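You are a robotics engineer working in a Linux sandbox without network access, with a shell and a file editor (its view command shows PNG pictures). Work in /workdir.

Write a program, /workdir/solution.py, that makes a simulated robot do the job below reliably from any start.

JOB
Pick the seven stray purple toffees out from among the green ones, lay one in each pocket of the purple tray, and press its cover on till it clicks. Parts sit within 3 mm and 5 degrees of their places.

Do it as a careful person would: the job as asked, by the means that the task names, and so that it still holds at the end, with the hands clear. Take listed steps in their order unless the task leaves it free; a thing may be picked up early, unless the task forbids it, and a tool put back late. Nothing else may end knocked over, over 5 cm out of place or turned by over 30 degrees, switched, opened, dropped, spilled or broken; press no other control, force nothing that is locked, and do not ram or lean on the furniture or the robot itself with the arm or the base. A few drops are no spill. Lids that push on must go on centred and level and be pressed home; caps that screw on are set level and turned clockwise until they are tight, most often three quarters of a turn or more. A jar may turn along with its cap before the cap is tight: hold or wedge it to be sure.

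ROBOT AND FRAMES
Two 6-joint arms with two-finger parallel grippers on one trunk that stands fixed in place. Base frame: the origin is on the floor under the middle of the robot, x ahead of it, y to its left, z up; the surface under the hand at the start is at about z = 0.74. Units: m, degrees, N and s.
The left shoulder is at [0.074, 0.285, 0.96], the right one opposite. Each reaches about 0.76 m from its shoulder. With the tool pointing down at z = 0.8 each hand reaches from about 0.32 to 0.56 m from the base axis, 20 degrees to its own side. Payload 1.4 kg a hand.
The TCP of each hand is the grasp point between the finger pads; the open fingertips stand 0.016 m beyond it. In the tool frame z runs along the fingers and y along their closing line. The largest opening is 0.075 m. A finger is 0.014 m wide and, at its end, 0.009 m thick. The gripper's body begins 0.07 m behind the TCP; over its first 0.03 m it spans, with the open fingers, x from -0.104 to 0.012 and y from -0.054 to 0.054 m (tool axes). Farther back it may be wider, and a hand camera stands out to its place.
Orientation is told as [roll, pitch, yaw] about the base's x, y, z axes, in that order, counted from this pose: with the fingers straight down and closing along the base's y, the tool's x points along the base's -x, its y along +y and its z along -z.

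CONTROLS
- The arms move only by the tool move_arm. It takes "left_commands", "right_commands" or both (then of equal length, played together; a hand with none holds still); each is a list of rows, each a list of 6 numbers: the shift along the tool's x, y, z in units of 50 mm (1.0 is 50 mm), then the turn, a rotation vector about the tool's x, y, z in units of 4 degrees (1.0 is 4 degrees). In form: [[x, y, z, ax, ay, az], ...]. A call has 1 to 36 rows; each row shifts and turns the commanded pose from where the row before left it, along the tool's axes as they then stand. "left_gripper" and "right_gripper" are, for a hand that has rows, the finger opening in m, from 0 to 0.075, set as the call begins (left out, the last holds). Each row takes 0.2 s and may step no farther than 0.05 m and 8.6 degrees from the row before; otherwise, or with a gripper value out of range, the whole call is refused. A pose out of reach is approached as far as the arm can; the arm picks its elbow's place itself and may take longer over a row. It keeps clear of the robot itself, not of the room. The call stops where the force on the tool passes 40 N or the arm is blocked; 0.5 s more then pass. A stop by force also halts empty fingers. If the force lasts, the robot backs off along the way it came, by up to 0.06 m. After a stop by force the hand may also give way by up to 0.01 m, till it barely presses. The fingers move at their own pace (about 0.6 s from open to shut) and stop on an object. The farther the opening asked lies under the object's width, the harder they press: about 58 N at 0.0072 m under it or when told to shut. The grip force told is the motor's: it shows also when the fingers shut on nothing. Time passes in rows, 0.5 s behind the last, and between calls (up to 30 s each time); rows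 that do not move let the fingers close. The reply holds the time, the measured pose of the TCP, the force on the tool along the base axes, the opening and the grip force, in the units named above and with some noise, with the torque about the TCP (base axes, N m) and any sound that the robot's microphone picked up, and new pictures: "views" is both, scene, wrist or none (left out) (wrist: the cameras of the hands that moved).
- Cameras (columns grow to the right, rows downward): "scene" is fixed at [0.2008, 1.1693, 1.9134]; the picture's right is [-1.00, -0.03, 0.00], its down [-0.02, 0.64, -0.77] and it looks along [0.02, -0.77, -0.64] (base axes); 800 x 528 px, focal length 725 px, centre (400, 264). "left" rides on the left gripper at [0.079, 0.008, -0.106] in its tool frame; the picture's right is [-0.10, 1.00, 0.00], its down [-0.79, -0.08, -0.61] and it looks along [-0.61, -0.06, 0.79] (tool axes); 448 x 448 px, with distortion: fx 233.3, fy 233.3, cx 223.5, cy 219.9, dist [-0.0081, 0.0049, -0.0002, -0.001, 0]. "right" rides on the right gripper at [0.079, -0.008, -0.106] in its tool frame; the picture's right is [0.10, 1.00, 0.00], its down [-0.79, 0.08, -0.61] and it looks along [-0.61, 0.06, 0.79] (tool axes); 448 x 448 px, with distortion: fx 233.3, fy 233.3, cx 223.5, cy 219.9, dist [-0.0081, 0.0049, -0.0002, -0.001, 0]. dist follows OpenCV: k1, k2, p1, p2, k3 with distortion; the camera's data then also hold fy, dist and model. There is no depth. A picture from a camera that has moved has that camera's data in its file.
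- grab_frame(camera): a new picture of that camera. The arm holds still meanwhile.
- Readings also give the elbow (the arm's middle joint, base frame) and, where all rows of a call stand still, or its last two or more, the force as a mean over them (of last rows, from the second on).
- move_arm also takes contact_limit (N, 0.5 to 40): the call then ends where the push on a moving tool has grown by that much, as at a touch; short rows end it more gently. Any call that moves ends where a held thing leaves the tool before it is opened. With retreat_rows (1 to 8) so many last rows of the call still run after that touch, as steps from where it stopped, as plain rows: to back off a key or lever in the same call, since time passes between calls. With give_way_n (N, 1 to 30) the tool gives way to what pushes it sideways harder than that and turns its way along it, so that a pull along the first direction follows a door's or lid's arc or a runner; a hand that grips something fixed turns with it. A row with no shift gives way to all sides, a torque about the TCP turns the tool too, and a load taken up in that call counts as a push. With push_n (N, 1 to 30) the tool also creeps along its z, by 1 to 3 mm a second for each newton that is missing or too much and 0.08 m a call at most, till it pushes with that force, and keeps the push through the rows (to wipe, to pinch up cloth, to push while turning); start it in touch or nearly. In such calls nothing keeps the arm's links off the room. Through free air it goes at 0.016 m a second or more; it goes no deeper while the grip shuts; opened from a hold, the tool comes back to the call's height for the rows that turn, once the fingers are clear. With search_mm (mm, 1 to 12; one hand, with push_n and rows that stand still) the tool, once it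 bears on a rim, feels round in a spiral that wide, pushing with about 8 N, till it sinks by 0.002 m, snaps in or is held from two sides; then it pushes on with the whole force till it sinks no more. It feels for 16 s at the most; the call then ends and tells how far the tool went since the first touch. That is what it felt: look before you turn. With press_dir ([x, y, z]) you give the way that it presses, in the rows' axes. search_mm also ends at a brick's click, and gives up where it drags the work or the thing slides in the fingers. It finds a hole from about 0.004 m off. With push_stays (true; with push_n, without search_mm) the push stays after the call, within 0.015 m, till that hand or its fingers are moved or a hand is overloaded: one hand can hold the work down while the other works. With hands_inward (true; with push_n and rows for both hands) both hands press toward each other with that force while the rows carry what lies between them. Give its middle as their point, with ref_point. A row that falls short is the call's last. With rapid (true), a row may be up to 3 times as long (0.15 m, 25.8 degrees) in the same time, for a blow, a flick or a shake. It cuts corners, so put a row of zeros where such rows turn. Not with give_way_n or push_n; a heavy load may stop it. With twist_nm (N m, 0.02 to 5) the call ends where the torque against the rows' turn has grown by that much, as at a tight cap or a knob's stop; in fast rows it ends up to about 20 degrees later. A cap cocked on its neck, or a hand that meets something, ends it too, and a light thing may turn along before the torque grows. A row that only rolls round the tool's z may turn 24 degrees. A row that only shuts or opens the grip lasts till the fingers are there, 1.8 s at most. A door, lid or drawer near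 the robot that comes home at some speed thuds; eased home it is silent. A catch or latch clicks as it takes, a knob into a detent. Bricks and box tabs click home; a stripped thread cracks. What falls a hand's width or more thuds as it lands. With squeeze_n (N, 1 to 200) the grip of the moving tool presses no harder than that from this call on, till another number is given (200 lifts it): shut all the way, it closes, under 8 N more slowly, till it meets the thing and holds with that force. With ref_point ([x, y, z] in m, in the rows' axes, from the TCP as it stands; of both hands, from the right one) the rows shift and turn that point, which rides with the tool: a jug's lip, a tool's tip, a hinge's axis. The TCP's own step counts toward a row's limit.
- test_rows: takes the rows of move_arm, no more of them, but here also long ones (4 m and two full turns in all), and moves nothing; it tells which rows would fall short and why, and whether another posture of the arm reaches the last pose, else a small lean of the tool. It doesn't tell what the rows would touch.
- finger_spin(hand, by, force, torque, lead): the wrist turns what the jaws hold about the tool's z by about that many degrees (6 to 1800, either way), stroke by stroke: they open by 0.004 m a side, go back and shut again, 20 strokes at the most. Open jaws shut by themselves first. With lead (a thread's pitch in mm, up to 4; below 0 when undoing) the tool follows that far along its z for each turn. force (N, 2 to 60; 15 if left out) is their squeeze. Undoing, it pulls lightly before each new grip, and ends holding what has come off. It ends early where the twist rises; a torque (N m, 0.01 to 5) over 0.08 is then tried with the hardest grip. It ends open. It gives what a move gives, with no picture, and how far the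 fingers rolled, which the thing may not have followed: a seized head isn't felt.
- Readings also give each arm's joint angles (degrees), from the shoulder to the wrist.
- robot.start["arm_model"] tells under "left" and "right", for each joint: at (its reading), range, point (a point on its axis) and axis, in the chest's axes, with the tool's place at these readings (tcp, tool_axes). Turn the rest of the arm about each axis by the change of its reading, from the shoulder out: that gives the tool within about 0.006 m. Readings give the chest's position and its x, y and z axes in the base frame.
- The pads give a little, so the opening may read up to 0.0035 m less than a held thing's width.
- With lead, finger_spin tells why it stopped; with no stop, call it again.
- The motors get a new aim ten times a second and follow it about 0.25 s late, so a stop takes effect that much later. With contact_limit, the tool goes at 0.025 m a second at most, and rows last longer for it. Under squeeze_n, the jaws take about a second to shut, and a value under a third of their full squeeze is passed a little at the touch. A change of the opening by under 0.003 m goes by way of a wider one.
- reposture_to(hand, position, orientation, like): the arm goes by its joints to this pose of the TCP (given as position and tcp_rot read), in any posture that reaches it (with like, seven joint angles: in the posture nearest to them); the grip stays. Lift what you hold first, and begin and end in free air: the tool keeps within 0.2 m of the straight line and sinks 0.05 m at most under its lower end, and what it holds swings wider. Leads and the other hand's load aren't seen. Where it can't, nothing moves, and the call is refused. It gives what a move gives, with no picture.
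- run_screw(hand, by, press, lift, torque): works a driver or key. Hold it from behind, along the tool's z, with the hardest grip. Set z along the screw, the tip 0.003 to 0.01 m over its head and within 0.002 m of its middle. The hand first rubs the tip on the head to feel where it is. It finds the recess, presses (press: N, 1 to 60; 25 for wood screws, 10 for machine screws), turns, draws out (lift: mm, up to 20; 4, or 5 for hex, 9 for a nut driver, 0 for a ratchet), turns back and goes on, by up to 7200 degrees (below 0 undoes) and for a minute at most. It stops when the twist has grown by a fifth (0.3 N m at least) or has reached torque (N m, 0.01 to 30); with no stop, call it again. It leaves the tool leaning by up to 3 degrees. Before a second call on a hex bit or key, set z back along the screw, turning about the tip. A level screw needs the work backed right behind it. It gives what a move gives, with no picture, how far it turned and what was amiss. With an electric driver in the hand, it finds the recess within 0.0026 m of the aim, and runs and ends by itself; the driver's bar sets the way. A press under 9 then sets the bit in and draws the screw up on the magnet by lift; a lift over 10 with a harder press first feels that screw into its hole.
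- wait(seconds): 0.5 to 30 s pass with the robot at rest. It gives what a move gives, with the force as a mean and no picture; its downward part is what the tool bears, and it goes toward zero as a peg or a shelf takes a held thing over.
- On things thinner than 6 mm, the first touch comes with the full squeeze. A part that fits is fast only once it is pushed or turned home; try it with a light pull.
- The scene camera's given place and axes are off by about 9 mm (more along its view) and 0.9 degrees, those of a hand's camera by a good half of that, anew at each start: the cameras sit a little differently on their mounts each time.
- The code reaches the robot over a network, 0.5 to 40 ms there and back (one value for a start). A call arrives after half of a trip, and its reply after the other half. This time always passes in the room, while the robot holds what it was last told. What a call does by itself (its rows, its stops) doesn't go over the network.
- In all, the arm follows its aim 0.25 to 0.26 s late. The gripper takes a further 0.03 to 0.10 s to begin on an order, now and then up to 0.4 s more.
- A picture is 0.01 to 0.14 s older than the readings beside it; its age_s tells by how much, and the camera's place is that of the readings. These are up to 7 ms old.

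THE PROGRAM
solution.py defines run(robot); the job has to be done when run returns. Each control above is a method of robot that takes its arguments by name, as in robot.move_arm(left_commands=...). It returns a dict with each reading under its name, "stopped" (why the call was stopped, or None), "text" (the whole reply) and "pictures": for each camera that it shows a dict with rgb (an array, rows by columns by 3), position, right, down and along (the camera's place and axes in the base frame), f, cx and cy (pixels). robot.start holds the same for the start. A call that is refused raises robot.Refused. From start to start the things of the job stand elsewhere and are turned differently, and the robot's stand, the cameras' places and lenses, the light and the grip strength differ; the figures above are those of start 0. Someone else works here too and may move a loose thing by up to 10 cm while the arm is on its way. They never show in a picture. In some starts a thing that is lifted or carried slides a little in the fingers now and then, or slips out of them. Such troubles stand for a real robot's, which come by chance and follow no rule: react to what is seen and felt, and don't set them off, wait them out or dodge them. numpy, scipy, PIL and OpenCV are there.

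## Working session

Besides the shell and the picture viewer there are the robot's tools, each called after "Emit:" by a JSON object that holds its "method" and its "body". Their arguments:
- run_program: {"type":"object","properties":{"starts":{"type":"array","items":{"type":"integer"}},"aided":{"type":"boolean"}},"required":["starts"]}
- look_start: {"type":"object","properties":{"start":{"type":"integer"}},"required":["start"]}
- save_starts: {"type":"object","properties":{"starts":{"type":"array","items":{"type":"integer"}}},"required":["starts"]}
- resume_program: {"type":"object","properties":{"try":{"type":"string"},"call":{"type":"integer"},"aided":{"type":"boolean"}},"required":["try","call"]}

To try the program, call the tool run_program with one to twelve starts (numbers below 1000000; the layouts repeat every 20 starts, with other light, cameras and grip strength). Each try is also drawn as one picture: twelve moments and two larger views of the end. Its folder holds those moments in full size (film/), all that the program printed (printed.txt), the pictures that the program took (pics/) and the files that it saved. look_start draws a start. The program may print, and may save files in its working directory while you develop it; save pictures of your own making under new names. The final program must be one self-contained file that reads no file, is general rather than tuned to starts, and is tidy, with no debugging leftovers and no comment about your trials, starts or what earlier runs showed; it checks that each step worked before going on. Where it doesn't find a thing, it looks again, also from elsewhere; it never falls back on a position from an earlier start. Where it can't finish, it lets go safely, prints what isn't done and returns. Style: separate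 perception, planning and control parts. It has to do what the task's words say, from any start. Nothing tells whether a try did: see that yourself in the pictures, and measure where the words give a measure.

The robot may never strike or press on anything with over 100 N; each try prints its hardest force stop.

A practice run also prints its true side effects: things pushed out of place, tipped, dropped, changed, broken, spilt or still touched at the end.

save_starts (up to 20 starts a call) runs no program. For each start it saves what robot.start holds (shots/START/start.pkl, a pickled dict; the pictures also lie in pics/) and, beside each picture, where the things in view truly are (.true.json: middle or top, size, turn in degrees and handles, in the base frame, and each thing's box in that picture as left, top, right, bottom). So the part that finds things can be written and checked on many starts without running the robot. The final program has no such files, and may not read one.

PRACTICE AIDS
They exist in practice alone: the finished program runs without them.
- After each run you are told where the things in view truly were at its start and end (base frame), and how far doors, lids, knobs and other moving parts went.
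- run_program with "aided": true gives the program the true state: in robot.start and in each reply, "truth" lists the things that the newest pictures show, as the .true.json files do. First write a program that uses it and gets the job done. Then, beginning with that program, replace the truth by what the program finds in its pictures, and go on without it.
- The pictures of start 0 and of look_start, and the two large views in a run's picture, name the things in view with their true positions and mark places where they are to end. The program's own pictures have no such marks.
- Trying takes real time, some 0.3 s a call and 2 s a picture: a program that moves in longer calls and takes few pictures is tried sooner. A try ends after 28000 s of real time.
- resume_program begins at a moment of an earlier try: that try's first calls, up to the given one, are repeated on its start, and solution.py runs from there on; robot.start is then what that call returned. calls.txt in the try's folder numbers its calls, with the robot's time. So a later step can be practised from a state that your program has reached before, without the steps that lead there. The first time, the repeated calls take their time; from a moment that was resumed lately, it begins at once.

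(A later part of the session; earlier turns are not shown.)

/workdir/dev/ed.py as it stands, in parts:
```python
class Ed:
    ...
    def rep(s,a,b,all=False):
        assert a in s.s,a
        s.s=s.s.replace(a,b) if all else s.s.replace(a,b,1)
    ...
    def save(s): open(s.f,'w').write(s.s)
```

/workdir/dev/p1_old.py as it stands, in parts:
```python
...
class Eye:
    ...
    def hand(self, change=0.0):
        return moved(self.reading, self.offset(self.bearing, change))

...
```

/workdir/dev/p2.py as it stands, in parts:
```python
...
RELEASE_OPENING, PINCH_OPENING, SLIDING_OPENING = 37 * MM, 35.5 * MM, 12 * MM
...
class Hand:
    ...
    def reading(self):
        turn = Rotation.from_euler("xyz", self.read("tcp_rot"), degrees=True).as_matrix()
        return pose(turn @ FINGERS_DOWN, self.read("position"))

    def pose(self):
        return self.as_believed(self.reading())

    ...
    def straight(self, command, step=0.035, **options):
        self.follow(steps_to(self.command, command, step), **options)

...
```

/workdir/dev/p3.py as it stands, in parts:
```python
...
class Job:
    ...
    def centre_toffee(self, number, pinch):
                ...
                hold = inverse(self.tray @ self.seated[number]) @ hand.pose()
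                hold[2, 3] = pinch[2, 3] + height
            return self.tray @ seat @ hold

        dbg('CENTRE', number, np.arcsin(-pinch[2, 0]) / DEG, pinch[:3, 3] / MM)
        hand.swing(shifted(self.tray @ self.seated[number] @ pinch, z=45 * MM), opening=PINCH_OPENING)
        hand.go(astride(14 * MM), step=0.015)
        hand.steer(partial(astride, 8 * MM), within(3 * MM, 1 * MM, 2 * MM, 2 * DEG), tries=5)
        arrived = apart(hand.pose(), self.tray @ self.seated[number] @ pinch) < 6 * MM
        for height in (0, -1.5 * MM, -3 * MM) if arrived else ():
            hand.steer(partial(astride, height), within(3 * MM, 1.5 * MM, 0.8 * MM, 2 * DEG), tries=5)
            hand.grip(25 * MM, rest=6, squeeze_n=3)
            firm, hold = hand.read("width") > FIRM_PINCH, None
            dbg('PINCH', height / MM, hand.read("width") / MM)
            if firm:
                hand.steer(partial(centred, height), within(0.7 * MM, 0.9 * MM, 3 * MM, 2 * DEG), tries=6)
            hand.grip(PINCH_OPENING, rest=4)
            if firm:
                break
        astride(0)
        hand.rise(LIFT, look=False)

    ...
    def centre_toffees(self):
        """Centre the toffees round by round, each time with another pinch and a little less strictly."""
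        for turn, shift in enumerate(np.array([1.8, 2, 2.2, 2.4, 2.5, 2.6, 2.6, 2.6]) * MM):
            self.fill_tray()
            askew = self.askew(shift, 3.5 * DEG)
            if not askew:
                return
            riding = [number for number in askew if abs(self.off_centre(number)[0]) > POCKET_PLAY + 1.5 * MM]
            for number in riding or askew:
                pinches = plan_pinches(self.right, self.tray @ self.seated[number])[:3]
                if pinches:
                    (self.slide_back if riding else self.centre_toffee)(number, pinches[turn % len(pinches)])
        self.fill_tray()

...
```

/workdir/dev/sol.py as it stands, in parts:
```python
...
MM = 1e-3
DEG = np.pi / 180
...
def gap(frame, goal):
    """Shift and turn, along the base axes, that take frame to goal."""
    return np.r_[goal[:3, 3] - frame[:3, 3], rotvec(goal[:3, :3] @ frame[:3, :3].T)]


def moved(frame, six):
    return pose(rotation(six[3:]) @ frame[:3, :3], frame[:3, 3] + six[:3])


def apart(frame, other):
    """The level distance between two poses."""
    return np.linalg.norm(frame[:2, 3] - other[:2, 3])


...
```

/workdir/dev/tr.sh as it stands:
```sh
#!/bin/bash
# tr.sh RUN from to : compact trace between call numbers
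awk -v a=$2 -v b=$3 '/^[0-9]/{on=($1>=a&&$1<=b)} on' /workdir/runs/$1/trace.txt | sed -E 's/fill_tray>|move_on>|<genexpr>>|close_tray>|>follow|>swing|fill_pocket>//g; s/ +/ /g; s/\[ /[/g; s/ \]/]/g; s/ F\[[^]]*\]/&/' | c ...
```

```bash
cd /workdir; cat runs/049_start153/printed.txt | tail -30; bash dev/tr.sh 049_start153 545 600 200; echo; cat runs/049_start157/printed.txt | tail; grep -n "no empty" -B12 runs/049_start157/trace.txt | cut -c1-220 | head -80
```

```text
Trying again: the grip missed
Trying again: no more purple toffees are to be seen
Trying again: no more purple toffees are to be seen
Not done: the cover is on, but 1 toffees may lie off centre.
546 800.8 persist>centre_toffees>centre_toffee>grip r [0.2345, -0.2704, 0.7728] [1.2, 12.8, 13.2] F[0.0, -0.6, 2.5] w0.0307 g5.1 
 # PINCH -1.5 30.7
 # level match_tray 1 [271.26 -282.54 740.] -76.6 120 370 [-1.29 -2.7 -4.08] True
 # print [1.5 1.25 0.] 0.92
 # OFFSET 1 [1.5 1.25 0.]
 # steer [-1.56 1.17 -0.22 -0. -0. -0.]
548 803.0 persist>centre_toffees>centre_toffee>steer>nudge r [0.2344, -0.2702, 0.7728] [1.2, 12.8, 13.2] F[-0.4, -0.3, 2.6] w0.0307 g5.0 
 # level match_tray 1 [271.16 -282.33 740.] -76.62 119 370 [-1.28 -2.71 -4.09] True
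 # print [1.5 1.25 0.] 0.92
 # OFFSET 1 [1.5 1.25 0.]
 # steer [-1.56 1.17 -0.21 -0. 0. -0.]
550 805.3 persist>centre_toffees>centre_toffee>steer>nudge r [0.2344, -0.2699, 0.7728] [1.2, 12.8, 13.3] F[0.9, -0.8, 3.6] w0.0307 g5.3 
 # level match_tray 1 [271.17 -281.94 740.] -76.58 121 370 [-1.29 -2.73 -4.09] True
 # print [1.5 1.25 0.] 0.93
 # OFFSET 1 [1.5 1.25 0.]
 # steer [-1.56 1.17 -0.21 0. -0. -0.]
552 807.4 persist>centre_toffees>centre_toffee>steer>nudge r [0.2344, -0.2699, 0.7727] [1.1, 12.7, 13.3] F[1.8, -1.1, 3.4] w0.0307 g5.6 
 # level match_tray 1 [271.19 -281.95 740.] -76.61 121 370 [-1.26 -2.67 -4.02] True
 # print [1.5 1.25 -0.75] 0.93
 # OFFSET 1 [1.5 1.25 -0.75]
 # steer [-1.56 1.19 -0.18 0. -0. 0.75]
554 809.7 persist>centre_toffees>centre_toffee>steer>nudge r [0.2344, -0.2699, 0.7727] [1.1, 12.6, 13.6] F[2.7, -1.5, 3.5] w0.0307 g5.5 
 # level match_tray 1 [271.15 -281.91 740.] -76.6 123 370 [-1.33 -2.72 -4.01] True
 # print [1.75 1.25 0.] 0.92
 # OFFSET 1 [1.75 1.25 0.]
 # steer [-1.62 1.41 -0.18 0. -0. -0.]
556 812.0 persist>centre_toffees>centre_toffee>steer>nudge r [0.2342, -0.2697, 0.7727] [0.8, 12.2, 13.7] F[2.4, -1.8, 4.1] w0.0307 g5.2 
 # level match_tray 1 [271.02 -281.84 740.] -76.63 123 370 [-1.35 -2.72 -3.96] True
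 # print [1.5 1.5 0.] 0.92
 # OFFSET 1 [1.5 1.5 0.]
 # steer [-1.81 1.11 -0.24 -0. -0. -0.]
558 814.0 persist>centre_toffees>centre_toffee>steer>nudge r [0.234, -0.2696, 0.7727] [0.5, 11.9, 13.7] F[2.2, -2.0, 5.2] w0.0307 g5.2 
 # level match_tray 1 [270.92 -281.83 740.] -76.59 121 370 [-1.37 -2.71 -3.91] True
 # print [1.5 1.25 0.] 0.92
 # OFFSET 1 [1.5 1.25 0.]
 # steer [-1.56 1.17 -0.29 -0. -0. -0.]
560 817.2 persist>centre_toffees>centre_toffee>grip r [0.2345, -0.2713, 0.7735] [-0.8, 12.1, 13.7] F[1.0, -2.0, 4.0] w0.0353 g0.1 
 # level match_tray 1 [270.85 -281.7 740.] -76.59 130 370 [-1.44 -2.74 -3.96] True
 # print [1.75 1.25 0.] 0.94
 # OFFSET 1 [1.75 1.25 0.]
561 819.4 persist>centre_toffees>centre_toffee>rise r [0.2274, -0.2668, 0.8355] [1.0, 12.7, 13.9] F[-0.2, 0.0, -1.0] w0.0354 g0.2 
 # CENTRE 5 -5.0 [0. 0.87 15.36]
564 822.1 persist>centre_toffees>centre_toffee r [0.3054, -0.2705, 0.8192] [1.5, 7.8, 14.3] F[-1.4, 0.7, 0.6] w0.0354 g0.1 
 # level match_tray 1 [271.96 -284.14 740.] -76.73 149 370 [-0.83 -2.52 -3.14] True
 # print [-1.75 1.75 1.5] 0.96
 # OFFSET 5 [-1.75 1.75 1.5]
566 826.3 persist>centre_toffees>centre_toffee>go r [0.31, -0.2732, 0.7872] [1.2, 7.5, 14.7] F[-0.1, 0.0, 0.8] w0.0354 g0.0 
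567 827.0 persist>centre_toffees>centre_toffee>go r [0.3099, -0.2732, 0.7871] [1.2, 7.5, 14.7] F[0.0, 0.2, -0.9] w0.0354 g0.1 
 # level match_tray 1 [271.61 -283.92 740.] -76.7 130 370 [-0.86 -2.54 -2.68] True
 # print [-1.75 1.75 0.75] 0.96
 # OFFSET 5 [-1.75 1.75 0.75]
 # steer [-0.85 -0.77 -6.86 0.06 -0.1 -0.52]
569 830.7 persist>centre_toffees>centre_toffee>steer>nudge r [0.3083, -0.2739, 0.7813] [1.2, 7.4, 14.5] F[-0.2, -0.8, -0.3] w0.0354 g0.0 
 # level match_tray 1 [271.79 -284.05 740.] -76.86 131 370 [-0.81 -2.56 -2.91] True
 # print [-1.75 1.75 0.75] 0.95
 # OFFSET 5 [-1.75 1.75 0.75]
 # steer [0.96 -0.31 -0.83 -0.02 0.01 -0.48]
 # level match_tray 1 [271.79 -284.04 740.] -76.86 131 370 [-0.81 -2.57 -2.91] True
 # print [-1.75 1.75 0.75] 0.95
 # OFFSET 5 [-1.75 1.75 0.75]
 # steer [0.96 -0.31 -8.84 -0.02 0.01 -0.48]
571 833.9 persist>centre_toffees>centre_toffee>steer>nudge r [0.309, -0.2747, 0.7723] [1.2, 7.5, 14.2] F[-0.6, 0.3, 1.4] w0.0354 g0.1 
572 834.7 persist>centre_toffees>centre_toffee>steer>nudge r [0.309, -0.2747, 0.7723] [1.2, 7.5, 14.2] F[0.1, 0.2, 1.3] w0.0354 g0.1 
 # level match_tray 1 [271.47 -284.11 740.] -76.81 119 370 [-0.83 -2.53 -2.83] True
 # print [-1.75 1.75 0.75] 0.95
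 # OFFSET 5 [-1.75 1.75 0.75]
 # steer [-0.07 0.46 0.09 0.03 -0.12 -0.13]
574 838.4 persist>centre_toffees>centre_toffee>grip r [0.3088, -0.2744, 0.7727] [1.2, 7.6, 14.1] F[0.0, -0.3, 1.7] w0.0297 g5.9 
 # PINCH 0.0 29.7
 # level match_tray 1 [271.36 -283.96 740.] -76.76 121 370 [-0.82 -2.53 -2.83] True
 # print [-1.75 2. 0.75] 0.95
 # OFFSET 5 [-1.75 2. 0.75]
 # steer [-1.56 -2.17 -0.31 -0. 0. -0.75]
576 840.7 persist>centre_toffees>centre_toffee>steer>nudge r [0.3091, -0.2754, 0.7728] [1.3, 7.6, 13.7] F[1.0, 0.3, 1.9] w0.0296 g5.6 
 # level match_tray 1 [271.68 -284.26 740.] -76.86 121 370 [-0.83 -2.51 -2.96] True
 # print [-1.25 1.75 0.75] 0.95
 # OFFSET 5 [-1.25 1.75 0.75]
 # steer [-1.43 -1.63 -0.28 0. -0. -0.75]
578 843.1 persist>centre_toffees>centre_toffee>steer>nudge r [0.3089, -0.2759, 0.7725] [1.6, 7.5, 13.0] F[2.2, 0.4, 2.1] w0.0296 g5.4 
 # level match_tray 1 [271.86 -284.21 740.] -76.87 116 370 [-0.84 -2.41 -2.77] True
 # print [-0.75 1.25 0.] 0.95
 # OFFSET 5 [-0.75 1.25 0.]
 # steer [-1.05 -1.01 -0.17 -0. -0. -0.]
580 845.4 persist>centre_toffees>centre_toffee>steer>nudge r [0.3082, -0.2769, 0.7725] [1.6, 7.4, 12.8] F[1.3, 0.6, 2.1] w0.0296 g5.4 
 # level match_tray 1 [271.97 -284.27 740.] -76.89 114 370 [-0.85 -2.44 -2.74] True
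 # print [0. 0.25 -0.75] 0.95
 # OFFSET 5 [-0. 0.25 -0.75]
 # steer [-0.23 -0.05 -0.21 0. -0. 0.75]
582 848.5 persist>centre_toffees>centre_toffee>grip r [0.3068, -0.2775, 0.7716] [1.4, 7.5, 12.9] F[1.2, -0.1, 0.3] w0.0356 g0.1 
 # level match_tray 1 [271.61 -284.11 740.] -76.78 118 370 [-0.82 -2.43 -2.89] True
 # print [0.25 0. -0.75] 0.95
 # OFFSET 5 [0.25 0. -0.75]
583 850.2 persist>centre_toffees>centre_toffee>rise r [0.3059, -0.2781, 0.8338] [1.4, 7.7, 12.8] F[-0.6, -0.1, -1.3] w0.0356 g0.1 
586 853.1 persist>centre_toffees>inspect_tray>look_at r [0.3166, -0.2765, 0.8582] [0.6, 17.5, 4.5] F[0.2, 1.4, -0.1] w0.0 g0.0 
 # level match_tray 1 [271.79 -284.21 740.] -77.03 190 370 [-1.36 -2.43 -4.3] True
 # print [-1. 1.5 -1.5] 0.92
 # OFFSET 0 [-1. 1.5 -1.5]
 # print [1.75 1. 0.75] 0.95
 # OFFSET 1 [1.75 1. 0.75]
 # print [-13.75 -1.25 -0.75] 0.6
 # print [0.5 0.5 0.75] 0.9
 # OFFSET 3 [0.5 0.5 0.75]
 # print [0.5 -0.75 0.75] 0.95
 # OFFSET 4 [0.5 -0.75 0.75]
 # print [0.25 0.25 -0.75] 0.96
 # OFFSET 5 [0.25 0.25 -0.75]
 # print [1. 0.25 2.25] 0.95
 # OFFSET 6 [1. 0.25 2.25]
 # POCKETS [] [0, 1, 2, 3, 4, 5, 6] [2]
588 859.8 persist>centre_toffees>inspect_tray>look_at r [0.2988, -0.3129, 0.8686] [1.1, 22.4, -3.9] F[1.3, 0.8, -0.3] w0.0039 g0.0 
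 # level match_tray 1 [272.68 -282.72 740.] -76.99 184 370 [-1.15 -2.68 -5.07] True
 # print [-14.5 -1. -1.5] 0.61
 # POCKETS [] [0, 1, 2, 3, 4, 5, 6] [2]
590 862.5 persist>centre_toffees>inspect_tray>look_at r [0.2686, -0.31, 0.8817] [1.1, 8.3, -3.8] F[1.2, -0.4, 0.5] w0.0039 g0.2 
591 863.2 persist>centre_toffees>inspect_tray>look_at r [0.2686, -0.31, 0.8817] [1.1, 8.3, -3.8] F[1.1, -0.4, 0.8] w0.0039 g0.1 
 # level match_tray 1 [271.35 -281.72 740.] -76.61 188 370 [-0.99 -2.39 -3.05] True
 # print [-9.25 0.25 -2.25] 0.54
 # POCKETS [] [0, 1, 2, 3, 4, 5, 6] [2]
593 865.7 persist>centre_toffees>inspect_tray>look_at r [0.2566, -0.3077, 0.8825] [0.9, 2.8, -3.7] F[1.0, -0.4, 0.5] w0.0039 g0.1 
 # level match_tray 1 [272.77 -281.5 740.] -76.5 179 370 [-0.81 -2.53 -1.84] True
 # print [-8.75 0. -0.75] 0.53
 # POCKETS [] [0, 1, 2, 3, 4, 5, 6] [2]
 # toffee [251.09 -352.82 766.32] 103.91 0.78 None
 # toffee [285.04 -238.64 778.43] 103.01 0.92 None
 # toffee [222.09 -227.48 763.68] 102.94 0.75 None
 # toffee [300.8 -274.86 769.03] 103.75 0.83 None
 # print [-0.75 1.75 1.5] 0.94
 # toffee [231.89 -270.41 765.5] 102.06 0.69 [233.22 -270.6 758. 103.5]
 # print [3.25 1.5 -1.5] 0.53
 # toffee [239.68 -305.23 766.51] 103.56 0.67 None
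 # print [1.25 2.25 3.75] 0.77
 # toffee [315.64 -317.11 760.58] 104.71 0.69 [316.31 -316.74 758. 105.75]
595 871.3 persist>centre_toffees>survey>locate_bin>look_at r [0.2948, -0.0204, 0.918] [1.0, 2.2, 50.0] F[-1.1, -0.6, 0.1] w0.0039 g0.0 
 # bin score 31.72
 # level match_bin 1 [314.74 50.99 740.] -84.42 193 272 [-1.76 -2.2 -5.07] True
 # bin score 67.6
 # level match_bin 1 [314.78 50.97 740.] -84.42 193 272 [-1.77 -2.21 -5.07] True
 # NEXT [239.68 -305.23 766.51] 103.56 0
597 881.8 persist>centre_toffees>plan>examine>look_at r [0.2582, -0.3015, 0.8497] [1.5, 2.7, -1.6] F[0.7, 0.0, 0.0] w0.0039 g0.1 
 # toffee [231.39 -271.79 760.73] 101.37 0.72 None
 # print [4. 0. 1.5] 0.54
 # toffee [237.65 -307.69 765.4] 103.25 0.56 None
 # toffee [250.22 -354.13 762.74] 104.59 0.89 None
 # plan right 98 16 cost 0.8 grip 0.6 w 0.042 lean -10 tilt 0 wall 6.9 nb 2.9
599 884.4 persist>centre_toffees>pick r [0.2391, -0.3073, 0.8453] [2.5, 11.5, 13.1] F[-0.5, 0.6, -0.1] w0.0421 g0.0 
 # print [1.5 1. -1.5] 0.57
 # toffee [237.23 -307.46 764.16] 103.21 0.61 None

Trying again: no empty pocket is within reach
Trying again: no empty pocket is within reach
Trying again: no empty pocket is within reach
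Done.
```

```bash
cd /workdir; grep -n "def best_place" -A28 dev/p2.py; grep -n "def plan_move" -A40 dev/p2.py; grep -n "def plan_pinches" -A22 dev/p2.py; grep -n "def find_in_pocket" -A30 dev/p1.py; grep -n "def follow_seated_toffee" -A30 dev/p1.py
```

```text
167:def best_place(hand, tool, places, opening):
168-    """The cheapest of the places that the hand can take its load to, or None."""
169-    for _, way in ranked_places(hand, tool, places):
170-        if hand.reaches(way @ tool, opening) and hand.past_plate(way @ tool) > -10 * MM:
171-            return way
172-    return None
173-
174-
175-# Points on what a toffee covers, and on what it covers together with the fingers.
176-TOFFEE_FOOT = with_z(np.vstack([rectangle_points(TOFFEE_HALF[:2], 6 * MM, 1 * MM)[0], (0, 0), (0, 0.015), (0, -0.015)]))
177-LAYING_ROOM = np.vstack([TOFFEE_FOOT, with_z(rectangle_points(np.array([30, 14]) * MM, 7 * MM, 0)[0])])
178-
179-
180-def clear_places(surroundings, taker, takers_bin, pockets):
181-    """Places in the bin, in its frame, from which the taker can bring a toffee to a pocket; as (cost, pose)."""
182-    spots = np.array(list(product(range(-110, 111, 5), range(-85, 91, 5), (0,)))) * MM
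183-    scored = []
184-    for yaw in np.arange(0, 180, 15) * DEG:
185-        place = flat_pose(0, 0, LYING_Z - TABLE_Z, yaw)
186-        rooms = surroundings.room(transform(surroundings.bin, transform(place, LAYING_ROOM) + spots[:, None]))
187-        for spot, room in zip(spots[rooms > 0], rooms[rooms > 0]):
188-            distance = taker.arm.distance(transform(takers_bin, spot))
189-            scored.append((min(room, 12 * MM) - 0.03 * distance, shifted(place, *spot)))
190-    tried, places = [], []
191-    for _, place in sorted(scored, key=lambda pair: -pair[0]):
192-        if len(tried) < 14 and not any(coincide(place, other, 25.5 * MM, 40 * DEG) for other in tried):
193-            tried.append(place)
194-            grips = ranked_grips(surroundings.bin @ place, surroundings, 8 * MM)
195-            moves = [plan_move(taker, shifted(takers_bin @ place, x, y), grips, pockets)
154:def plan_move(hand, toffee, grips, places, has_room=lambda tool: True):
155-    """The cheapest way to take the toffee to one of the places, which are given as (cost, pose); or None."""
156-    best, least = None, np.inf
157-    for grip in sorted(grips, key=lambda grip: grip.cost):
158-        ways = ranked_places(hand, grip.tool, places) if grip.cost < least else []
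159-        if ways and grip.cost + ways[0][0] < least and can_take(hand, toffee, grip):
160-            for cost, way in ways:
161-                goal = way @ grip.tool
162-                if grip.cost + cost < least and has_room(goal) and hand.can_work_at(goal, RELEASE_OPENING):
163-                    best, least = Move(grip.cost + cost, toffee, grip, way), grip.cost + cost
164-    return best
165-
166-
167-def best_place(hand, tool, places, opening):
168-    """The cheapest of the places that the hand can take its load to, or None."""
169-    for _, way in ranked_places(hand, tool, places):
170-        if hand.reaches(way @ tool, opening) and hand.past_plate(way @ tool) > -10 * MM:
171-            return way
172-    return None
173-
174-
175-# Points on what a toffee covers, and on what it covers together with the fingers.
176-TOFFEE_FOOT = with_z(np.vstack([rectangle_points(TOFFEE_HALF[:2], 6 * MM, 1 * MM)[0], (0, 0), (0, 0.015), (0, -0.015)]))
177-LAYING_ROOM = np.vstack([TOFFEE_FOOT, with_z(rectangle_points(np.array([30, 14]) * MM, 7 * MM, 0)[0])])
178-
179-
180-def clear_places(surroundings, taker, takers_bin, pockets):
181-    """Places in the bin, in its frame, from which the taker can bring a toffee to a pocket; as (cost, pose)."""
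182-    spots = np.array(list(product(range(-110, 111, 5), range(-85, 91, 5), (0,)))) * MM
183-    scored = []
184-    for yaw in np.arange(0, 180, 15) * DEG:
185-        place = flat_pose(0, 0, LYING_Z - TABLE_Z, yaw)
186-        rooms = surroundings.room(transform(surroundings.bin, transform(place, LAYING_ROOM) + spots[:, None]))
187-        for spot, room in zip(spots[rooms > 0], rooms[rooms > 0]):
188-            distance = taker.arm.distance(transform(takers_bin, spot))
189-            scored.append((min(room, 12 * MM) - 0.03 * distance, shifted(place, *spot)))
190-    tried, places = [], []
191-    for _, place in sorted(scored, key=lambda pair: -pair[0]):
192-        if len(tried) < 14 and not any(coincide(place, other, 25.5 * MM, 40 * DEG) for other in tried):
193-            tried.append(place)
194-            grips = ranked_grips(surroundings.bin @ place, surroundings, 8 * MM)
294:def plan_pinches(hand, toffee):
295-    """The tool's poses in a seated toffee's frame with the fingertips beside it, just over the deck; best first."""
296-    over_deck = DECK_H - POCKET_FLOOR_H - TOFFEE_HALF[2] + 1 * MM
297-    choices = ((-5, 0), (-10, 0), (0, 0), (-15, -2), (-20, -3), (-15, 3), (-20, 2), (-25, -2), (-25, 4), (8, 0))
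298-    tools = [grip_on(heading * DEG, lean * DEG, over_deck, along * MM)
299-             for (lean, along), heading in product(choices, (90, -90))]
300-    return [tool for tool in tools
301-            if hand.can_work_at(toffee @ tool, PINCH_OPENING, 30 * MM) and hand.past_plate(toffee @ tool) > 3 * MM]
302-
303-
304-def viewpoint(hand, target, distance, turns=(0, 25, 50, -25, 75, -50), leans=(0, 10, 20, 30), rise=0.4):
305-    """A pose that shows the target clear of the fingers and of the plate, or None.
306-
307-    turns are from the arm's own direction, in degrees like the leans; rise is the
308-    tangent of the angle by which the target lies above the picture's middle.
309-    """
310-    ray = np.array([0, -rise, 1]) / np.hypot(rise, 1)
311-    bearing = hand.arm.bearing(target)
312-    for turn, lean, farther in product(turns, leans, (0, 0.015, 0.03)):
313-        tool = tool_pose((0, 0, 0), bearing + np.sign(bearing) * turn * DEG, lean * DEG)
314-        tool[:3, 3] = target - transform(tool @ hand.eye.mount, ray * (distance + farther))
315-        camera = (tool @ hand.eye.mount)[:3, 3]
316-        past_plate = camera[0] + (target[0] - 0.035 - camera[0]) * (camera[2] - PLATE_Z) / (camera[2] - target[2])
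744:    def find_in_pocket(self, eye, seat):
745-        """The pose of a toffee near its seat, or None. Too far to one side, it rides up the pocket's wall."""
746-        def lying(x, y, turn):
747-            over = np.sign(x) * max(abs(x) - POCKET_PLAY / MM, 0)
748-            lifted = flat_pose(x * MM, y * MM, 0.55 * abs(over) * MM, turn * DEG)
749-            return seat @ lifted @ pose(rotation([0, -5 * over * DEG, 0]))
750-
751-        return self.search(eye, lying, product(np.arange(-15, 16, 1.5), range(-12, 13, 2), (0, -12, 12)))
752-
753-
754-def measure_held_toffee(eye, toffee):
755-    """The pose of a toffee that has just been lifted, and that may not have lain flat."""
756-    starts = [toffee @ pose(rotation([swivel * DEG, 0, 0])) for swivel in (0, -12, 12)]
757-    fit = max((eye.fit(match_toffee, start, mm_deg(0.5, 4, 4, 10, 2, 1), WIDE) for start in starts),
758-              key=lambda fit: fit.hits.sum())
759-    dbg('measured', eye.hits(match_toffee, toffee, 1.2).mean(), fit.hits.mean(), gap(np.eye(4), inverse(toffee) @ fit.pose) / ([MM] * 3 + [DEG] * 3))
760-    return fit.pose if fit.hits.mean() > max(0.65, eye.hits(match_toffee, toffee, 1.2).mean() + 0.2) else toffee
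761-
762-
763-def follow_held_toffee(eye, toffee, first_print):
764-    """The pose of a toffee in the fingers, which may have slid or swivelled in them; None if it is lost."""
765-    def slid(along, up, swivel):
766-        return toffee @ small_move(mm_deg(0, along, up, swivel, 0, 0))
767-
768-    def likeness(slide):
769-        return wrapper_print(eye, slid(*slide)) @ first_print
770-
771-    as_before = likeness((0, 0, 0))
772-    dbg('held', as_before, likeness((-1, 0, 0)), likeness((1, 0, 0)))
773-    if as_before > max(0.7, likeness((-1, 0, 0)), likeness((1, 0, 0))):
774-        return toffee
785:def follow_seated_toffee(eye, wrapper, seat, toffee):
786-    """The level pose of the toffee in a pocket by its print, or else by its crimps near where it was; or None."""
787-    if not np.isfinite(eye.look_up(eye.view.green, transform(seat, TOFFEE_TOP))).all():
788-        return None
789-    by_print = wrapper.find_in_pocket(eye, seat)
790-    if by_print is not None:
791-        level = shifted(flattened(by_print), z=seat[2, 3] - by_print[2, 3])
792-        return max(both_ways(level), key=lambda way: way[:3, 0] @ toffee[:3, 0])
793-    fit = eye.fit(match_toffee, toffee, mm_deg(2, 4, 0.1, 0.1, 0.1, 3), WIDE)
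794-    return flattened(fit.pose) if fit.hits.mean() > 0.55 else None
795-
796-
797-def is_bare(eye, pocket):
798-    floor = transform(pocket, np.array(list(product((-9, 0, 9), range(-22, 23, 4), (-8,)))) * MM)
799-    return np.mean((eye.look_up(eye.view.green, floor) > 0.45) & (eye.look_up(eye.view.purple, floor) < 0.1)) > 0.95
800-
801-
802-def fit_cover(eye, guess, match=match_cover):
803-    return eye.fit(match, guess, mm_deg(8, 8, 5, 2, 2, 5), WIDE)
804-
805-
806-def likely_covers(eye, centre, reach):
807-    """Rough poses of the cover by what looks like its handle within reach of centre."""
808-    top, places = eye.from_above(handle_colour(eye.view), centre, reach + 0.06, centre[2] + HANDLE_H, 2 * MM)
809-    score, yaw = template_search(top, places, handle_template, 0.06, np.arange(0, 180, 6) * DEG)
810-    score[np.abs(places - centre[:2]).max(2) > reach + 0.02] = 0
811-    return peaks(score, yaw, places, centre[2], 0.35, (0.03, 0.04))[:4]
812-
813-
814-def recognise_cover(eye, guesses):
815-    """The cover's pose on the line of sight to one of the guesses, if both its handle and its shell show; or None."""
```

```bash
cd /workdir; sed -n '/^class Hand/,$p' dev/p2.py
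```

```text
class Hand:
    """Moves one arm, in poses as its eye believes them to be."""

    def __init__(self, robot, side):
        self.robot, self.side = robot, side
        self.arm = Kinematics(robot.start, side)
        self.reply = robot.start
        self.command = self.reading()
        self.eye = Eye(inverse(self.reading()) @ View(robot.start["pictures"][side]).pose)
        self.interrupted = False    # the last move was cut short
        self.adrift = False         # after such a move, the command is only roughly known
        self.sounds = []
        self.load = None

    def read(self, name):
        return self.reply[self.side + "_" + name]

    def reading(self):
        turn = Rotation.from_euler("xyz", self.read("tcp_rot"), degrees=True).as_matrix()
        return pose(turn @ FINGERS_DOWN, self.read("position"))

    def pose(self):
        return self.as_believed(self.reading())

    def holds(self):
        return self.read("width") > 8 * MM and self.read("grasp_force") > 4

    def as_believed(self, reading):
        return moved(reading, self.eye.offset(self.arm.bearing(reading[:3, 3])))

    def as_read(self, goal):
        return moved(goal, -self.eye.offset(self.arm.bearing(goal[:3, 3])))

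    def reaches(self, goal, opening):
        command = self.as_read(goal)
        return (clears_plate(command, opening) and not self.off_the_base(command).any()
                and self.arm.solve(command) is not None)

    def off_the_base(self, command):
        """The level shift that keeps the camera clear of the arm's own base."""
        out = (command @ self.eye.mount)[:2, 3] - self.arm.points[0, :2]
        return out * max(CAMERA_TO_BASE / np.linalg.norm(out) - 1, 0)

    def past_plate(self, goal):
        """How far the camera would stand out beyond the plate's edge; behind it, the plate hides the work."""
        return (goal @ self.eye.mount)[0, 3] - PLATE_X

    def can_work_at(self, goal, opening, lift=LIFT):
        return (self.past_plate(goal) > -3 * MM and self.reaches(goal, opening)
                and self.reaches(shifted(goal, z=lift), opening))

    def send(self, path, rest, **options):
        """Command the poses, then so many rows of rest. After a stop, the command is where the hand is."""
        steps = [inverse(before) @ after for before, after in zip([self.command] + path, path)]
        rows = [np.r_[step[:3, 3] / 0.05, rotvec(step[:3, :3]) / (4 * DEG)].tolist() for step in steps]
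        try:
            self.reply = self.robot.move_arm(**{self.side + "_commands": rows + [STILL] * rest}, **options)
        except self.robot.Refused as refusal:
            raise Setback(f"a move was refused: {refusal}") from refusal
        self.sounds.append(str(self.reply.get("heard", "")))
        if self.reply["stopped"] or any("out of reach" in key for key in self.reply):
            self.command, self.interrupted, self.adrift = self.reading(), True, True
        elif path:
            self.command = path[-1]

    def play(self, path, opening=None, rest=0, look=True, **options):
        """Run through the commanded poses, wait for the soft arm to stop swinging, then take a picture."""
        if opening is not None:
            options[self.side + "_gripper"] = float(np.clip(opening, 0, FULL_OPENING))
        self.interrupted = False
        self.send(path, rest, **options)
        for _ in range(5):
            before = self.reading()
            self.send([], 1, views="wrist" if look else "none")
            if np.linalg.norm(gap(before, self.reading())[:3]) < 0.7 * MM:
                break
        if look:
            reading = self.reading()
            self.eye.take(self.reply["pictures"][self.side], reading, self.arm.bearing(reading[:3, 3]))

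    def straight(self, command, step=0.035, **options):
        self.follow(steps_to(self.command, command, step), **options)

    def follow(self, path, **options):
        while len(path) > 30:
            self.play(path[:30], **dict(options, look=False))
            if self.interrupted:
                return self.play([], **dict(options, rest=1))
            path = path[30:]
        self.play(path, **options)

    def go(self, goal, **options):
        self.straight(self.as_read(goal), **options)

    def nudge(self, six, **options):
        """Move the command by so much, which also works off the joints' friction."""
        self.straight(moved(self.command, np.asarray(six, float)), **options)

    def rise(self, height, **options):
        self.straight(pose(self.command[:3, :3], self.command[:3, 3] * (1, 1, 0)
                           + (0, 0, self.reading()[2, 3] + height)), step=0.02, **options)

    def draw(self, shift, extra=0.0):
        """Move so far on the level against a friction that holds the soft arm back, then ease off."""
        at_ease = gap(self.reading(), self.command)
        goal = shifted(self.reading(), *shift * (1 + extra / np.linalg.norm(shift)))
        for attempt in range(10):
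            rest, strain = gap(self.reading(), goal), gap(moved(self.reading(), at_ease), self.command)
            dbg('draw', rest / ([MM] * 3 + [DEG] * 3), strain[:3] / MM)
            if rest[:2] @ shift < 3.5 * MM * np.linalg.norm(shift) or np.linalg.norm(strain[:3]) > 50 * MM:
                break
            self.nudge(rest * (1 if attempt == 0 else 0.6), step=0.005, look=False)
        self.straight(moved(self.reading(), at_ease), step=0.005, look=False)

    def grip(self, opening, rest=3, **options):
        self.play([], opening=opening, rest=rest, **options)

    def swing(self, goal, **options):
        """From free air, go by the joints, which keeps clear of their limits, and never dip below the ends."""
        if self.adrift:
            self.command, self.adrift = self.reading(), False
        command = self.as_read(goal)
        first = np.array(self.read("joint angles"))[self.arm.used] * DEG
        last = self.arm.solve(command)
        if last is None:
            return self.straight(command, **options)
        lowest = min(self.command[2, 3], command[2, 3])
        fine = [self.arm.forward(first + (last - first) * share)[0] for share in np.linspace(0, 1, 21)]
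        ways = np.array([gap(a, b) for a, b in zip(fine, fine[1:])])
        count = int(20 * max(np.linalg.norm(ways[:, :3], axis=1).max() / 0.033,
                             np.linalg.norm(ways[:, 3:], axis=1).max() / (7 * DEG))) + 1
        path = [self.arm.forward(first + (last - first) * i / count)[0] for i in range(1, count)]
        path = [shifted(frame, *1.3 * self.off_the_base(frame), max(lowest - frame[2, 3], 0)) for frame in path]
        legs = zip([self.command] + path, path + [command])
        self.follow([frame for start, end in legs for frame in steps_to(start, end, 0.045)], **options)
        off = gap(self.command, self.reading())
        if np.linalg.norm(off[:3]) > 15 * MM or np.linalg.norm(off[3:]) > 3 * DEG:
            dbg('ASTRAY', off / ([MM] * 3 + [DEG] * 3))
            self.command = self.reading()
            self.straight(command, **options)

    def steer(self, aim, good_enough, tries=7):
        """Nudge towards the pose that aim() reads from the newest picture; True once it is there."""
        trailing = gap(self.reading(), self.command)[:3]
        for attempt in range(tries + 1):
            goal = aim()
            error = gap(self.pose(), goal)
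            dbg('steer', error / ([MM] * 3 + [DEG] * 3))
            if good_enough(inverse(goal) @ self.pose()):
                return True
            held_back = np.linalg.norm(gap(self.reading(), self.command)[:3] - trailing) > 12 * MM
            if attempt == tries or held_back or (attempt > 1 and self.interrupted):
                return False
            self.nudge(error * (1 if np.linalg.norm(error[:3]) > 4 * MM else 0.8), step=0.008)
```

```bash
cd /workdir; for r in 049_start157 049_start142; do grep -n "recover" runs/$r/trace.txt | cut -c1-160 | head -12; done
```

```text
701:441 582.7 persist>recover>rise r [0.3135, -0.2496, 0.9263] [1.0, 17.2, 12.2] F[2.5, 1.0, 0.3] w0.0305 g16.5  
702:443 587.3 persist>recover>swing r [0.3892, 0.1097, 0.8294] [4.0, -24.4, 96.6] F[4.9, 5.4, -0.2] w0.0305 g16.0  
703:449 592.8 persist>recover>set_down>go r [0.389, 0.1115, 0.7854] [3.9, -24.5, 96.8] F[5.8, 4.5, -1.0] w0.0305 g16.7  
704:452 595.6 persist>recover>set_down>nudge r [0.3875, 0.11, 0.7654] [4.0, -24.5, 96.5] F[6.9, 5.6, -0.5] w0.0305 g16.1  
705:458 601.3 persist>recover>set_down>release>grip r [0.3873, 0.1101, 0.7647] [4.3, -24.5, 96.3] F[0.9, 1.5, 0.2] w0.0373 g0.0  
706:460 603.4 persist>recover>set_down>release>rise r [0.3852, 0.1064, 0.8232] [4.6, -24.2, 96.2] F[-1.2, -0.3, -0.4] w0.0373 g0.0  
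707:462 604.9 persist>recover>rise r [0.3856, 0.1072, 0.8341] [4.5, -24.3, 96.3] F[0.2, 0.1, -1.9] w0.0373 g0.1  
730:425 611.6 persist>recover>rise r [0.2374, 0.0019, 0.8356] [0.1, 5.1, 45.8] F[-2.8, -4.5, -0.5] w0.035 g0.0  
805:457 659.2 persist>recover>rise r [0.2307, -0.001, 0.8366] [-0.4, 5.9, 46.0] F[-0.3, -0.6, -1.3] w0.0344 g0.1  
```

```bash
cd /workdir; bash dev/tr.sh 049_start157 385 445 210 | grep -v "level\|# print\|# toffee"; grep -n "def ranked_places" -A22 dev/p2.py; grep -n "def clears_plate" -A14 dev/p2.py
```

```text
385 507.7 persist>pick>rise r [0.2282, 0.1091, 0.8423] [1.9, 0.8, 79.8] F[3.1, 7.3, 0.1] w0.0303 g16.3 
 # held 0.93 0.82 0.88
 # measured 0.83 0.89 [0.06 0.06 0.02 -0.07 1.37 -0.03]
387 512.6 persist>put_in_pocket r [0.3098, -0.2647, 0.8307] [1.2, 2.4, -6.1] F[-2.6, -0.8, -0.3] w0.0303 g16.8 
 # held 0.94 0.85 0.87
389 515.9 persist>put_in_pocket>go r [0.3099, -0.2575, 0.7925] [1.0, 2.1, -5.9] F[0.3, -0.6, 1.2] w0.0303 g16.1 
 # held 0.95 0.88 0.87
 # steer [-2.33 0.03 -12.36 -0.53 0.03 -0.13]
391 519.4 persist>put_in_pocket>steer>nudge r [0.3076, -0.2572, 0.7774] [0.1, 2.1, -6.3] F[2.6, -0.6, 0.7] w0.0303 g16.4 
392 520.4 persist>put_in_pocket>steer>nudge r [0.3064, -0.2578, 0.7769] [0.1, 2.3, -6.1] F[-2.1, 0.2, 1.2] w0.0303 g16.8 
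393 521.1 persist>put_in_pocket>steer>nudge r [0.3077, -0.258, 0.7771] [0.0, 2.1, -6.3] F[0.9, -0.3, -0.6] w0.0303 g16.3 
394 521.8 persist>put_in_pocket>steer>nudge r [0.3075, -0.2578, 0.777] [0.0, 2.1, -6.3] F[-0.1, 0.1, 0.4] w0.0303 g15.9 
 # held 0.95 0.88 0.86
 # steer [-0.23 0.22 3.21 0.52 -0.07 0.26]
 # held 0.95 0.88 0.86
 # steer [-0.23 0.22 -4.79 0.52 -0.07 0.26]
396 524.0 persist>put_in_pocket>steer>nudge r [0.3061, -0.2579, 0.7719] [0.4, 2.2, -6.0] F[0.9, 0.7, -0.1] w0.0303 g15.6 
 # held 0.94 0.88 0.86
 # steer [1.18 -0.43 0.23 0.19 -0.1 -0.11]
398 525.5 persist>put_in_pocket>steer>nudge r [0.3061, -0.258, 0.7719] [0.4, 2.2, -6.0] F[-0.2, -0.2, 0.7] w0.0303 g16.0 
 # held 0.95 0.88 0.86
 # steer [1.14 -0.43 0.23 0.2 -0.09 -0.11]
400 527.1 persist>put_in_pocket>steer>nudge r [0.3064, -0.2581, 0.7719] [0.5, 2.2, -6.1] F[0.0, 0.6, 0.1] w0.0303 g16.2 
 # held 0.94 0.88 0.86
 # steer [0.97 -0.48 0.24 0.1 -0.07 -0.07]
402 528.6 persist>put_in_pocket>steer>nudge r [0.307, -0.2583, 0.7719] [0.6, 2.1, -6.1] F[-1.2, -0.2, 0.2] w0.0303 g16.2 
 # held 0.94 0.88 0.85
 # steer [0.25 0.1 0.05 0.1 0.04 -0.05]
 # misfit [-0.14 0.23 5.35] way 180.0 lean 0.26 tips 1.9
404 531.1 persist>put_in_pocket>grip r [0.3076, -0.2583, 0.7723] [0.7, 2.0, -6.0] F[-1.3, 0.3, 0.2] w0.0365 g0.1 
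 # RELEASED 5
 # OFFSET 5 [-0.5 -0.75 2.25]
405 533.1 persist>put_in_pocket>rise r [0.308, -0.2582, 0.8325] [0.7, 2.2, -6.0] F[-0.2, 0.5, -2.2] w0.0365 g0.1 
 # NEXT [382.29 103.45 748.47] 6.83 1
408 538.1 persist>plan>examine>look_at r [0.3739, 0.0882, 0.8432] [1.9, -18.1, 50.6] F[-1.5, -1.7, -0.2] w0.004 g0.1 
 # bin score 23.51
 # bin score 28.9
 # plan right 47 24 cost 23.5 grip 16.8 w 0.042 lean 24 tilt 0 wall 9.9 nb 10.1
410 544.5 persist>pick r [0.392, 0.1156, 0.831] [3.3, -24.2, 95.5] F[-0.1, 0.4, -0.2] w0.0419 g0.1 
411 545.2 persist>pick r [0.392, 0.1156, 0.831] [3.3, -24.2, 95.5] F[-0.6, 0.2, 0.5] w0.0419 g0.2 
413 547.3 persist>pick>go r [0.3891, 0.1114, 0.7956] [3.5, -24.4, 95.7] F[0.6, 0.6, 0.7] w0.0419 g0.1 
 # steer [-0.89 -1.53 -9.92 -0.12 0.11 0.18]
415 549.2 persist>pick>steer>nudge r [0.3874, 0.11, 0.7858] [3.5, -24.3, 96.0] F[-0.1, 0.2, 0.7] w0.0419 g0.0 
 # steer [0.98 -0.1 0.27 -0.01 0.12 -0.13]
 # steer [0.99 -0.1 -9.73 -0.01 0.12 -0.13]
417 551.3 persist>pick>steer>nudge r [0.3884, 0.1105, 0.7768] [3.4, -24.4, 96.1] F[0.9, -0.4, -0.2] w0.0419 g0.0 
 # steer [0.28 -1.06 -0.73 -0.11 0.2 0.55]
 # steer [0.28 -1.06 -9.73 -0.11 0.2 0.55]
419 553.8 persist>pick>reach_down>steer>nudge r [0.3882, 0.1089, 0.7652] [3.9, -24.1, 96.2] F[0.0, 0.7, -0.1] w0.0419 g0.1 
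420 554.6 persist>pick>reach_down>steer>nudge r [0.3882, 0.1089, 0.7652] [3.9, -24.1, 96.2] F[1.1, 0.3, 0.7] w0.0419 g0.1 
 # steer [0.51 0.29 1.87 0.26 -0.22 1.02]
422 558.3 persist>pick>grip r [0.3888, 0.1088, 0.7652] [4.1, -24.4, 96.4] F[4.9, 6.3, -1.0] w0.0305 g16.2 
 # grip [0.5 -1.23 9.26] planned [0. 0.93 11.14]
424 560.9 persist>pick>rise r [0.3876, 0.1083, 0.8295] [4.6, -23.9, 96.5] F[6.4, 6.4, 0.1] w0.0305 g16.4 
425 561.7 persist>pick>rise r [0.3883, 0.1069, 0.828] [4.6, -23.9, 96.4] F[-4.8, -3.8, -0.5] w0.0305 g16.5 
426 562.5 persist>pick>rise r [0.3872, 0.1076, 0.8294] [4.6, -23.8, 96.3] F[-5.9, -5.9, -1.4] w0.0305 g16.3 
427 563.4 persist>pick>rise r [0.3896, 0.1074, 0.8308] [4.4, -24.1, 96.3] F[-2.5, -2.7, -0.6] w0.0305 g15.8 
428 564.2 persist>pick>rise r [0.3883, 0.109, 0.8331] [4.3, -24.1, 96.5] F[6.6, 6.2, 0.3] w0.0305 g15.9 
 # held 0.91 0.86 0.86
 # measured 0.39 0.64 [-0.08 0.12 0.1 -0.46 2.41 -1.34]
429 565.7 persist>rise r [0.3878, 0.1072, 0.836] [4.6, -23.9, 96.2] F[2.5, 2.1, 0.5] w0.0305 g16.2 
436 575.0 persist>locate_tray>look_at r [0.3163, -0.2449, 0.9266] [3.2, 17.2, 13.7] F[1.9, 0.2, 0.8] w0.0305 g16.1 
437 577.5 persist>rise r [0.3163, -0.2449, 0.9266] [3.2, 17.2, 13.7] F[0.9, 0.4, 0.3] w0.0305 g16.6 
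440 580.2 persist>locate_tray>look_at r [0.3137, -0.2494, 0.9263] [1.1, 17.5, 12.2] F[-0.2, 0.0, -0.1] w0.0305 g16.4 
441 582.7 persist>recover>rise r [0.3135, -0.2496, 0.9263] [1.0, 17.2, 12.2] F[2.5, 1.0, 0.3] w0.0305 g16.5 
443 587.3 persist>recover r [0.3892, 0.1097, 0.8294] [4.0, -24.4, 96.6] F[4.9, 5.4, -0.2] w0.0305 g16.0 
145:def ranked_places(hand, tool, places):
146-    """The places (cost, pose), turned either way, best first. A camera near the plate or facing it costs more."""
147-    def awkward(goal):
148-        return 0.6 * max(8 * MM - hand.past_plate(goal), 0) / MM + abs(yaw_of(goal @ pose(FINGERS_DOWN))) / (90 * DEG)
149-
150-    ways = [(cost + awkward(way @ tool), way) for cost, place in places for way in both_ways(place)]
151-    return sorted(ways, key=lambda pair: pair[0])
152-
153-
154-def plan_move(hand, toffee, grips, places, has_room=lambda tool: True):
155-    """The cheapest way to take the toffee to one of the places, which are given as (cost, pose); or None."""
156-    best, least = None, np.inf
157-    for grip in sorted(grips, key=lambda grip: grip.cost):
158-        ways = ranked_places(hand, grip.tool, places) if grip.cost < least else []
159-        if ways and grip.cost + ways[0][0] < least and can_take(hand, toffee, grip):
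160-            for cost, way in ways:
161-                goal = way @ grip.tool
162-                if grip.cost + cost < least and has_room(goal) and hand.can_work_at(goal, RELEASE_OPENING):
163-                    best, least = Move(grip.cost + cost, toffee, grip, way), grip.cost + cost
164-    return best
165-
166-
167-def best_place(hand, tool, places, opening):
79:def clears_plate(tool, opening):
80-    """Whether the hand keeps clear of the robot's own plate, with some room for steering."""
81-    corners = body_points(tool, opening)
82-    return not np.any((corners[:, 0] < PLATE_X + 7 * MM) & (corners[:, 2] < PLATE_Z + 4 * MM))
83-
84-
85-def grip_on(heading, lean, tip_height, along=0.0):
86-    """The tool's pose in a thing's frame, along being towards the side away from the camera.
87-
88-    tip_height is how far the fingers' lowest corner stays above the thing's origin.
89-    """
90-    drop = FINGER_REACH * np.cos(lean) + FINGER_HALF_WIDTH * abs(np.sin(lean))
91-    offset = along - 10 * MM * np.sin(lean)
92-    return tool_pose((offset * np.cos(heading), offset * np.sin(heading), tip_height + drop), heading, lean)
93-
```

```bash
cd /workdir/dev; cat ed.py; python3 - <<'E'
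from ed import Ed
e=Ed('p2.py')
e.rep('''    def draw(self, shift, extra=0.0):
        """Move so far on the level against a friction that holds the soft arm back, then ease off."""
        at_ease = gap(self.reading(), self.command)
''','''    def lead(self):
        """How far the command is ahead of the soft arm."""
        return gap(self.reading(), self.command)

    def ease_off(self, lead):
        """Take the strain out of the arm where it stands, given the command's lead in free air."""
        self.straight(moved(self.reading(), lead), step=0.005, look=False)

    def draw(self, shift, extra=0.0):
        """Move so far on the level against a friction that holds the soft arm back, then ease off."""
        at_ease = self.lead()
''')
e.rep('''        self.straight(moved(self.reading(), at_ease), step=0.005, look=False)

    def grip''','''        self.ease_off(at_ease)

    def grip''')
e.rep("trailing = gap(self.reading(), self.command)[:3]","at_ease = self.lead()")
e.rep("np.linalg.norm(gap(self.reading(), self.command)[:3] - trailing) > 12 * MM","np.linalg.norm((self.lead() - at_ease)[:3]) > 12 * MM")
e.save()
e=Ed('p3.py')
e.rep('''        arrived = apart(hand.pose(), self.tray @ self.seated[number] @ pinch) < 6 * MM
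''','''        arrived, at_ease = apart(hand.pose(), self.tray @ self.seated[number] @ pinch) < 6 * MM, hand.lead()
''')
e.rep('''2 * DEG), tries=6)
            hand.grip(PINCH_OPENING, rest=4)''','''2 * DEG), tries=6)
                hand.ease_off(at_ease)
            hand.grip(PINCH_OPENING, rest=4)''')
e.rep("[1.8, 2, 2.2, 2.4, 2.5, 2.6, 2.6, 2.6]","[2.2, 2.3, 2.4, 2.5, 2.6, 2.6, 2.6, 2.6]")
e.save()
E
diff p2.py p2_v14.py; diff p3.py p3_v14.py; cat restore.py; ls ../tmp/snap*
```

```text
class Ed:
    def __init__(s,f): s.f='/workdir/dev/'+f; s.s=open(s.f).read()
    def rep(s,a,b,all=False):
        assert a in s.s,a
        s.s=s.s.replace(a,b) if all else s.s.replace(a,b,1)
    def between(s,a,b,new):
        i=s.s.index(a);j=s.s.index(b,i) if b else len(s.s)
        s.s=s.s[:i]+new+s.s[j:]
    def before(s,a,new): s.rep(a,new+a)
    def save(s): open(s.f,'w').write(s.s)
503,510d502
<     def lead(self):
<         """How far the command is ahead of the soft arm."""
<         return gap(self.reading(), self.command)
< 
<     def ease_off(self, lead):
<         """Take the strain out of the arm where it stands, given the command's lead in free air."""
<         self.straight(moved(self.reading(), lead), step=0.005, look=False)
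< 
513c505
<         at_ease = self.lead()
---
>         at_ease = gap(self.reading(), self.command)
521c513
<         self.ease_off(at_ease)
---
>         self.straight(moved(self.reading(), at_ease), step=0.005, look=False)
552c544
<         at_ease = self.lead()
---
>         trailing = gap(self.reading(), self.command)[:3]
559c551
<             held_back = np.linalg.norm((self.lead() - at_ease)[:3]) > 12 * MM
---
>             held_back = np.linalg.norm(gap(self.reading(), self.command)[:3] - trailing) > 12 * MM
578c578
<         arrived, at_ease = apart(hand.pose(), self.tray @ self.seated[number] @ pinch) < 6 * MM, hand.lead()
---
>         arrived = apart(hand.pose(), self.tray @ self.seated[number] @ pinch) < 6 * MM
586d585
<                 hand.ease_off(at_ease)
605c604
<         for turn, shift in enumerate(np.array([2.2, 2.3, 2.4, 2.5, 2.6, 2.6, 2.6, 2.6]) * MM):
---
>         for turn, shift in enumerate(np.array([1.8, 2, 2.2, 2.4, 2.5, 2.6, 2.6, 2.6]) * MM):

def restore(robot,name):
    import pickle
    d=pickle.load(open(f'/workdir/tmp/snap_{name}.pkl','rb')); robot.start=d['start']
    job=Job(robot)
    for k in 'tray empty seated tray_drawn bin_drawn loose tried failed'.split(): setattr(job,k,d[k])
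    job.wrapper.sum=d['sum']; job.bins={getattr(job,s):b for s,b in d['bins'].items()}; job.active=getattr(job,d['active'])
    for s in ('left','right'):
        h,e=getattr(job,s),d[s]; h.command,h.reply=e['command'],e['reply']; h.load=e['load'] and Load(**e['load'])
        vars(h.eye).update(e['eye']); h.eye.view=View(e['pic'])
    return job
../tmp/snap_035_start127_158.pkl
../tmp/snap_035_start127_274.pkl
../tmp/snap_035_start127_280.pkl
```

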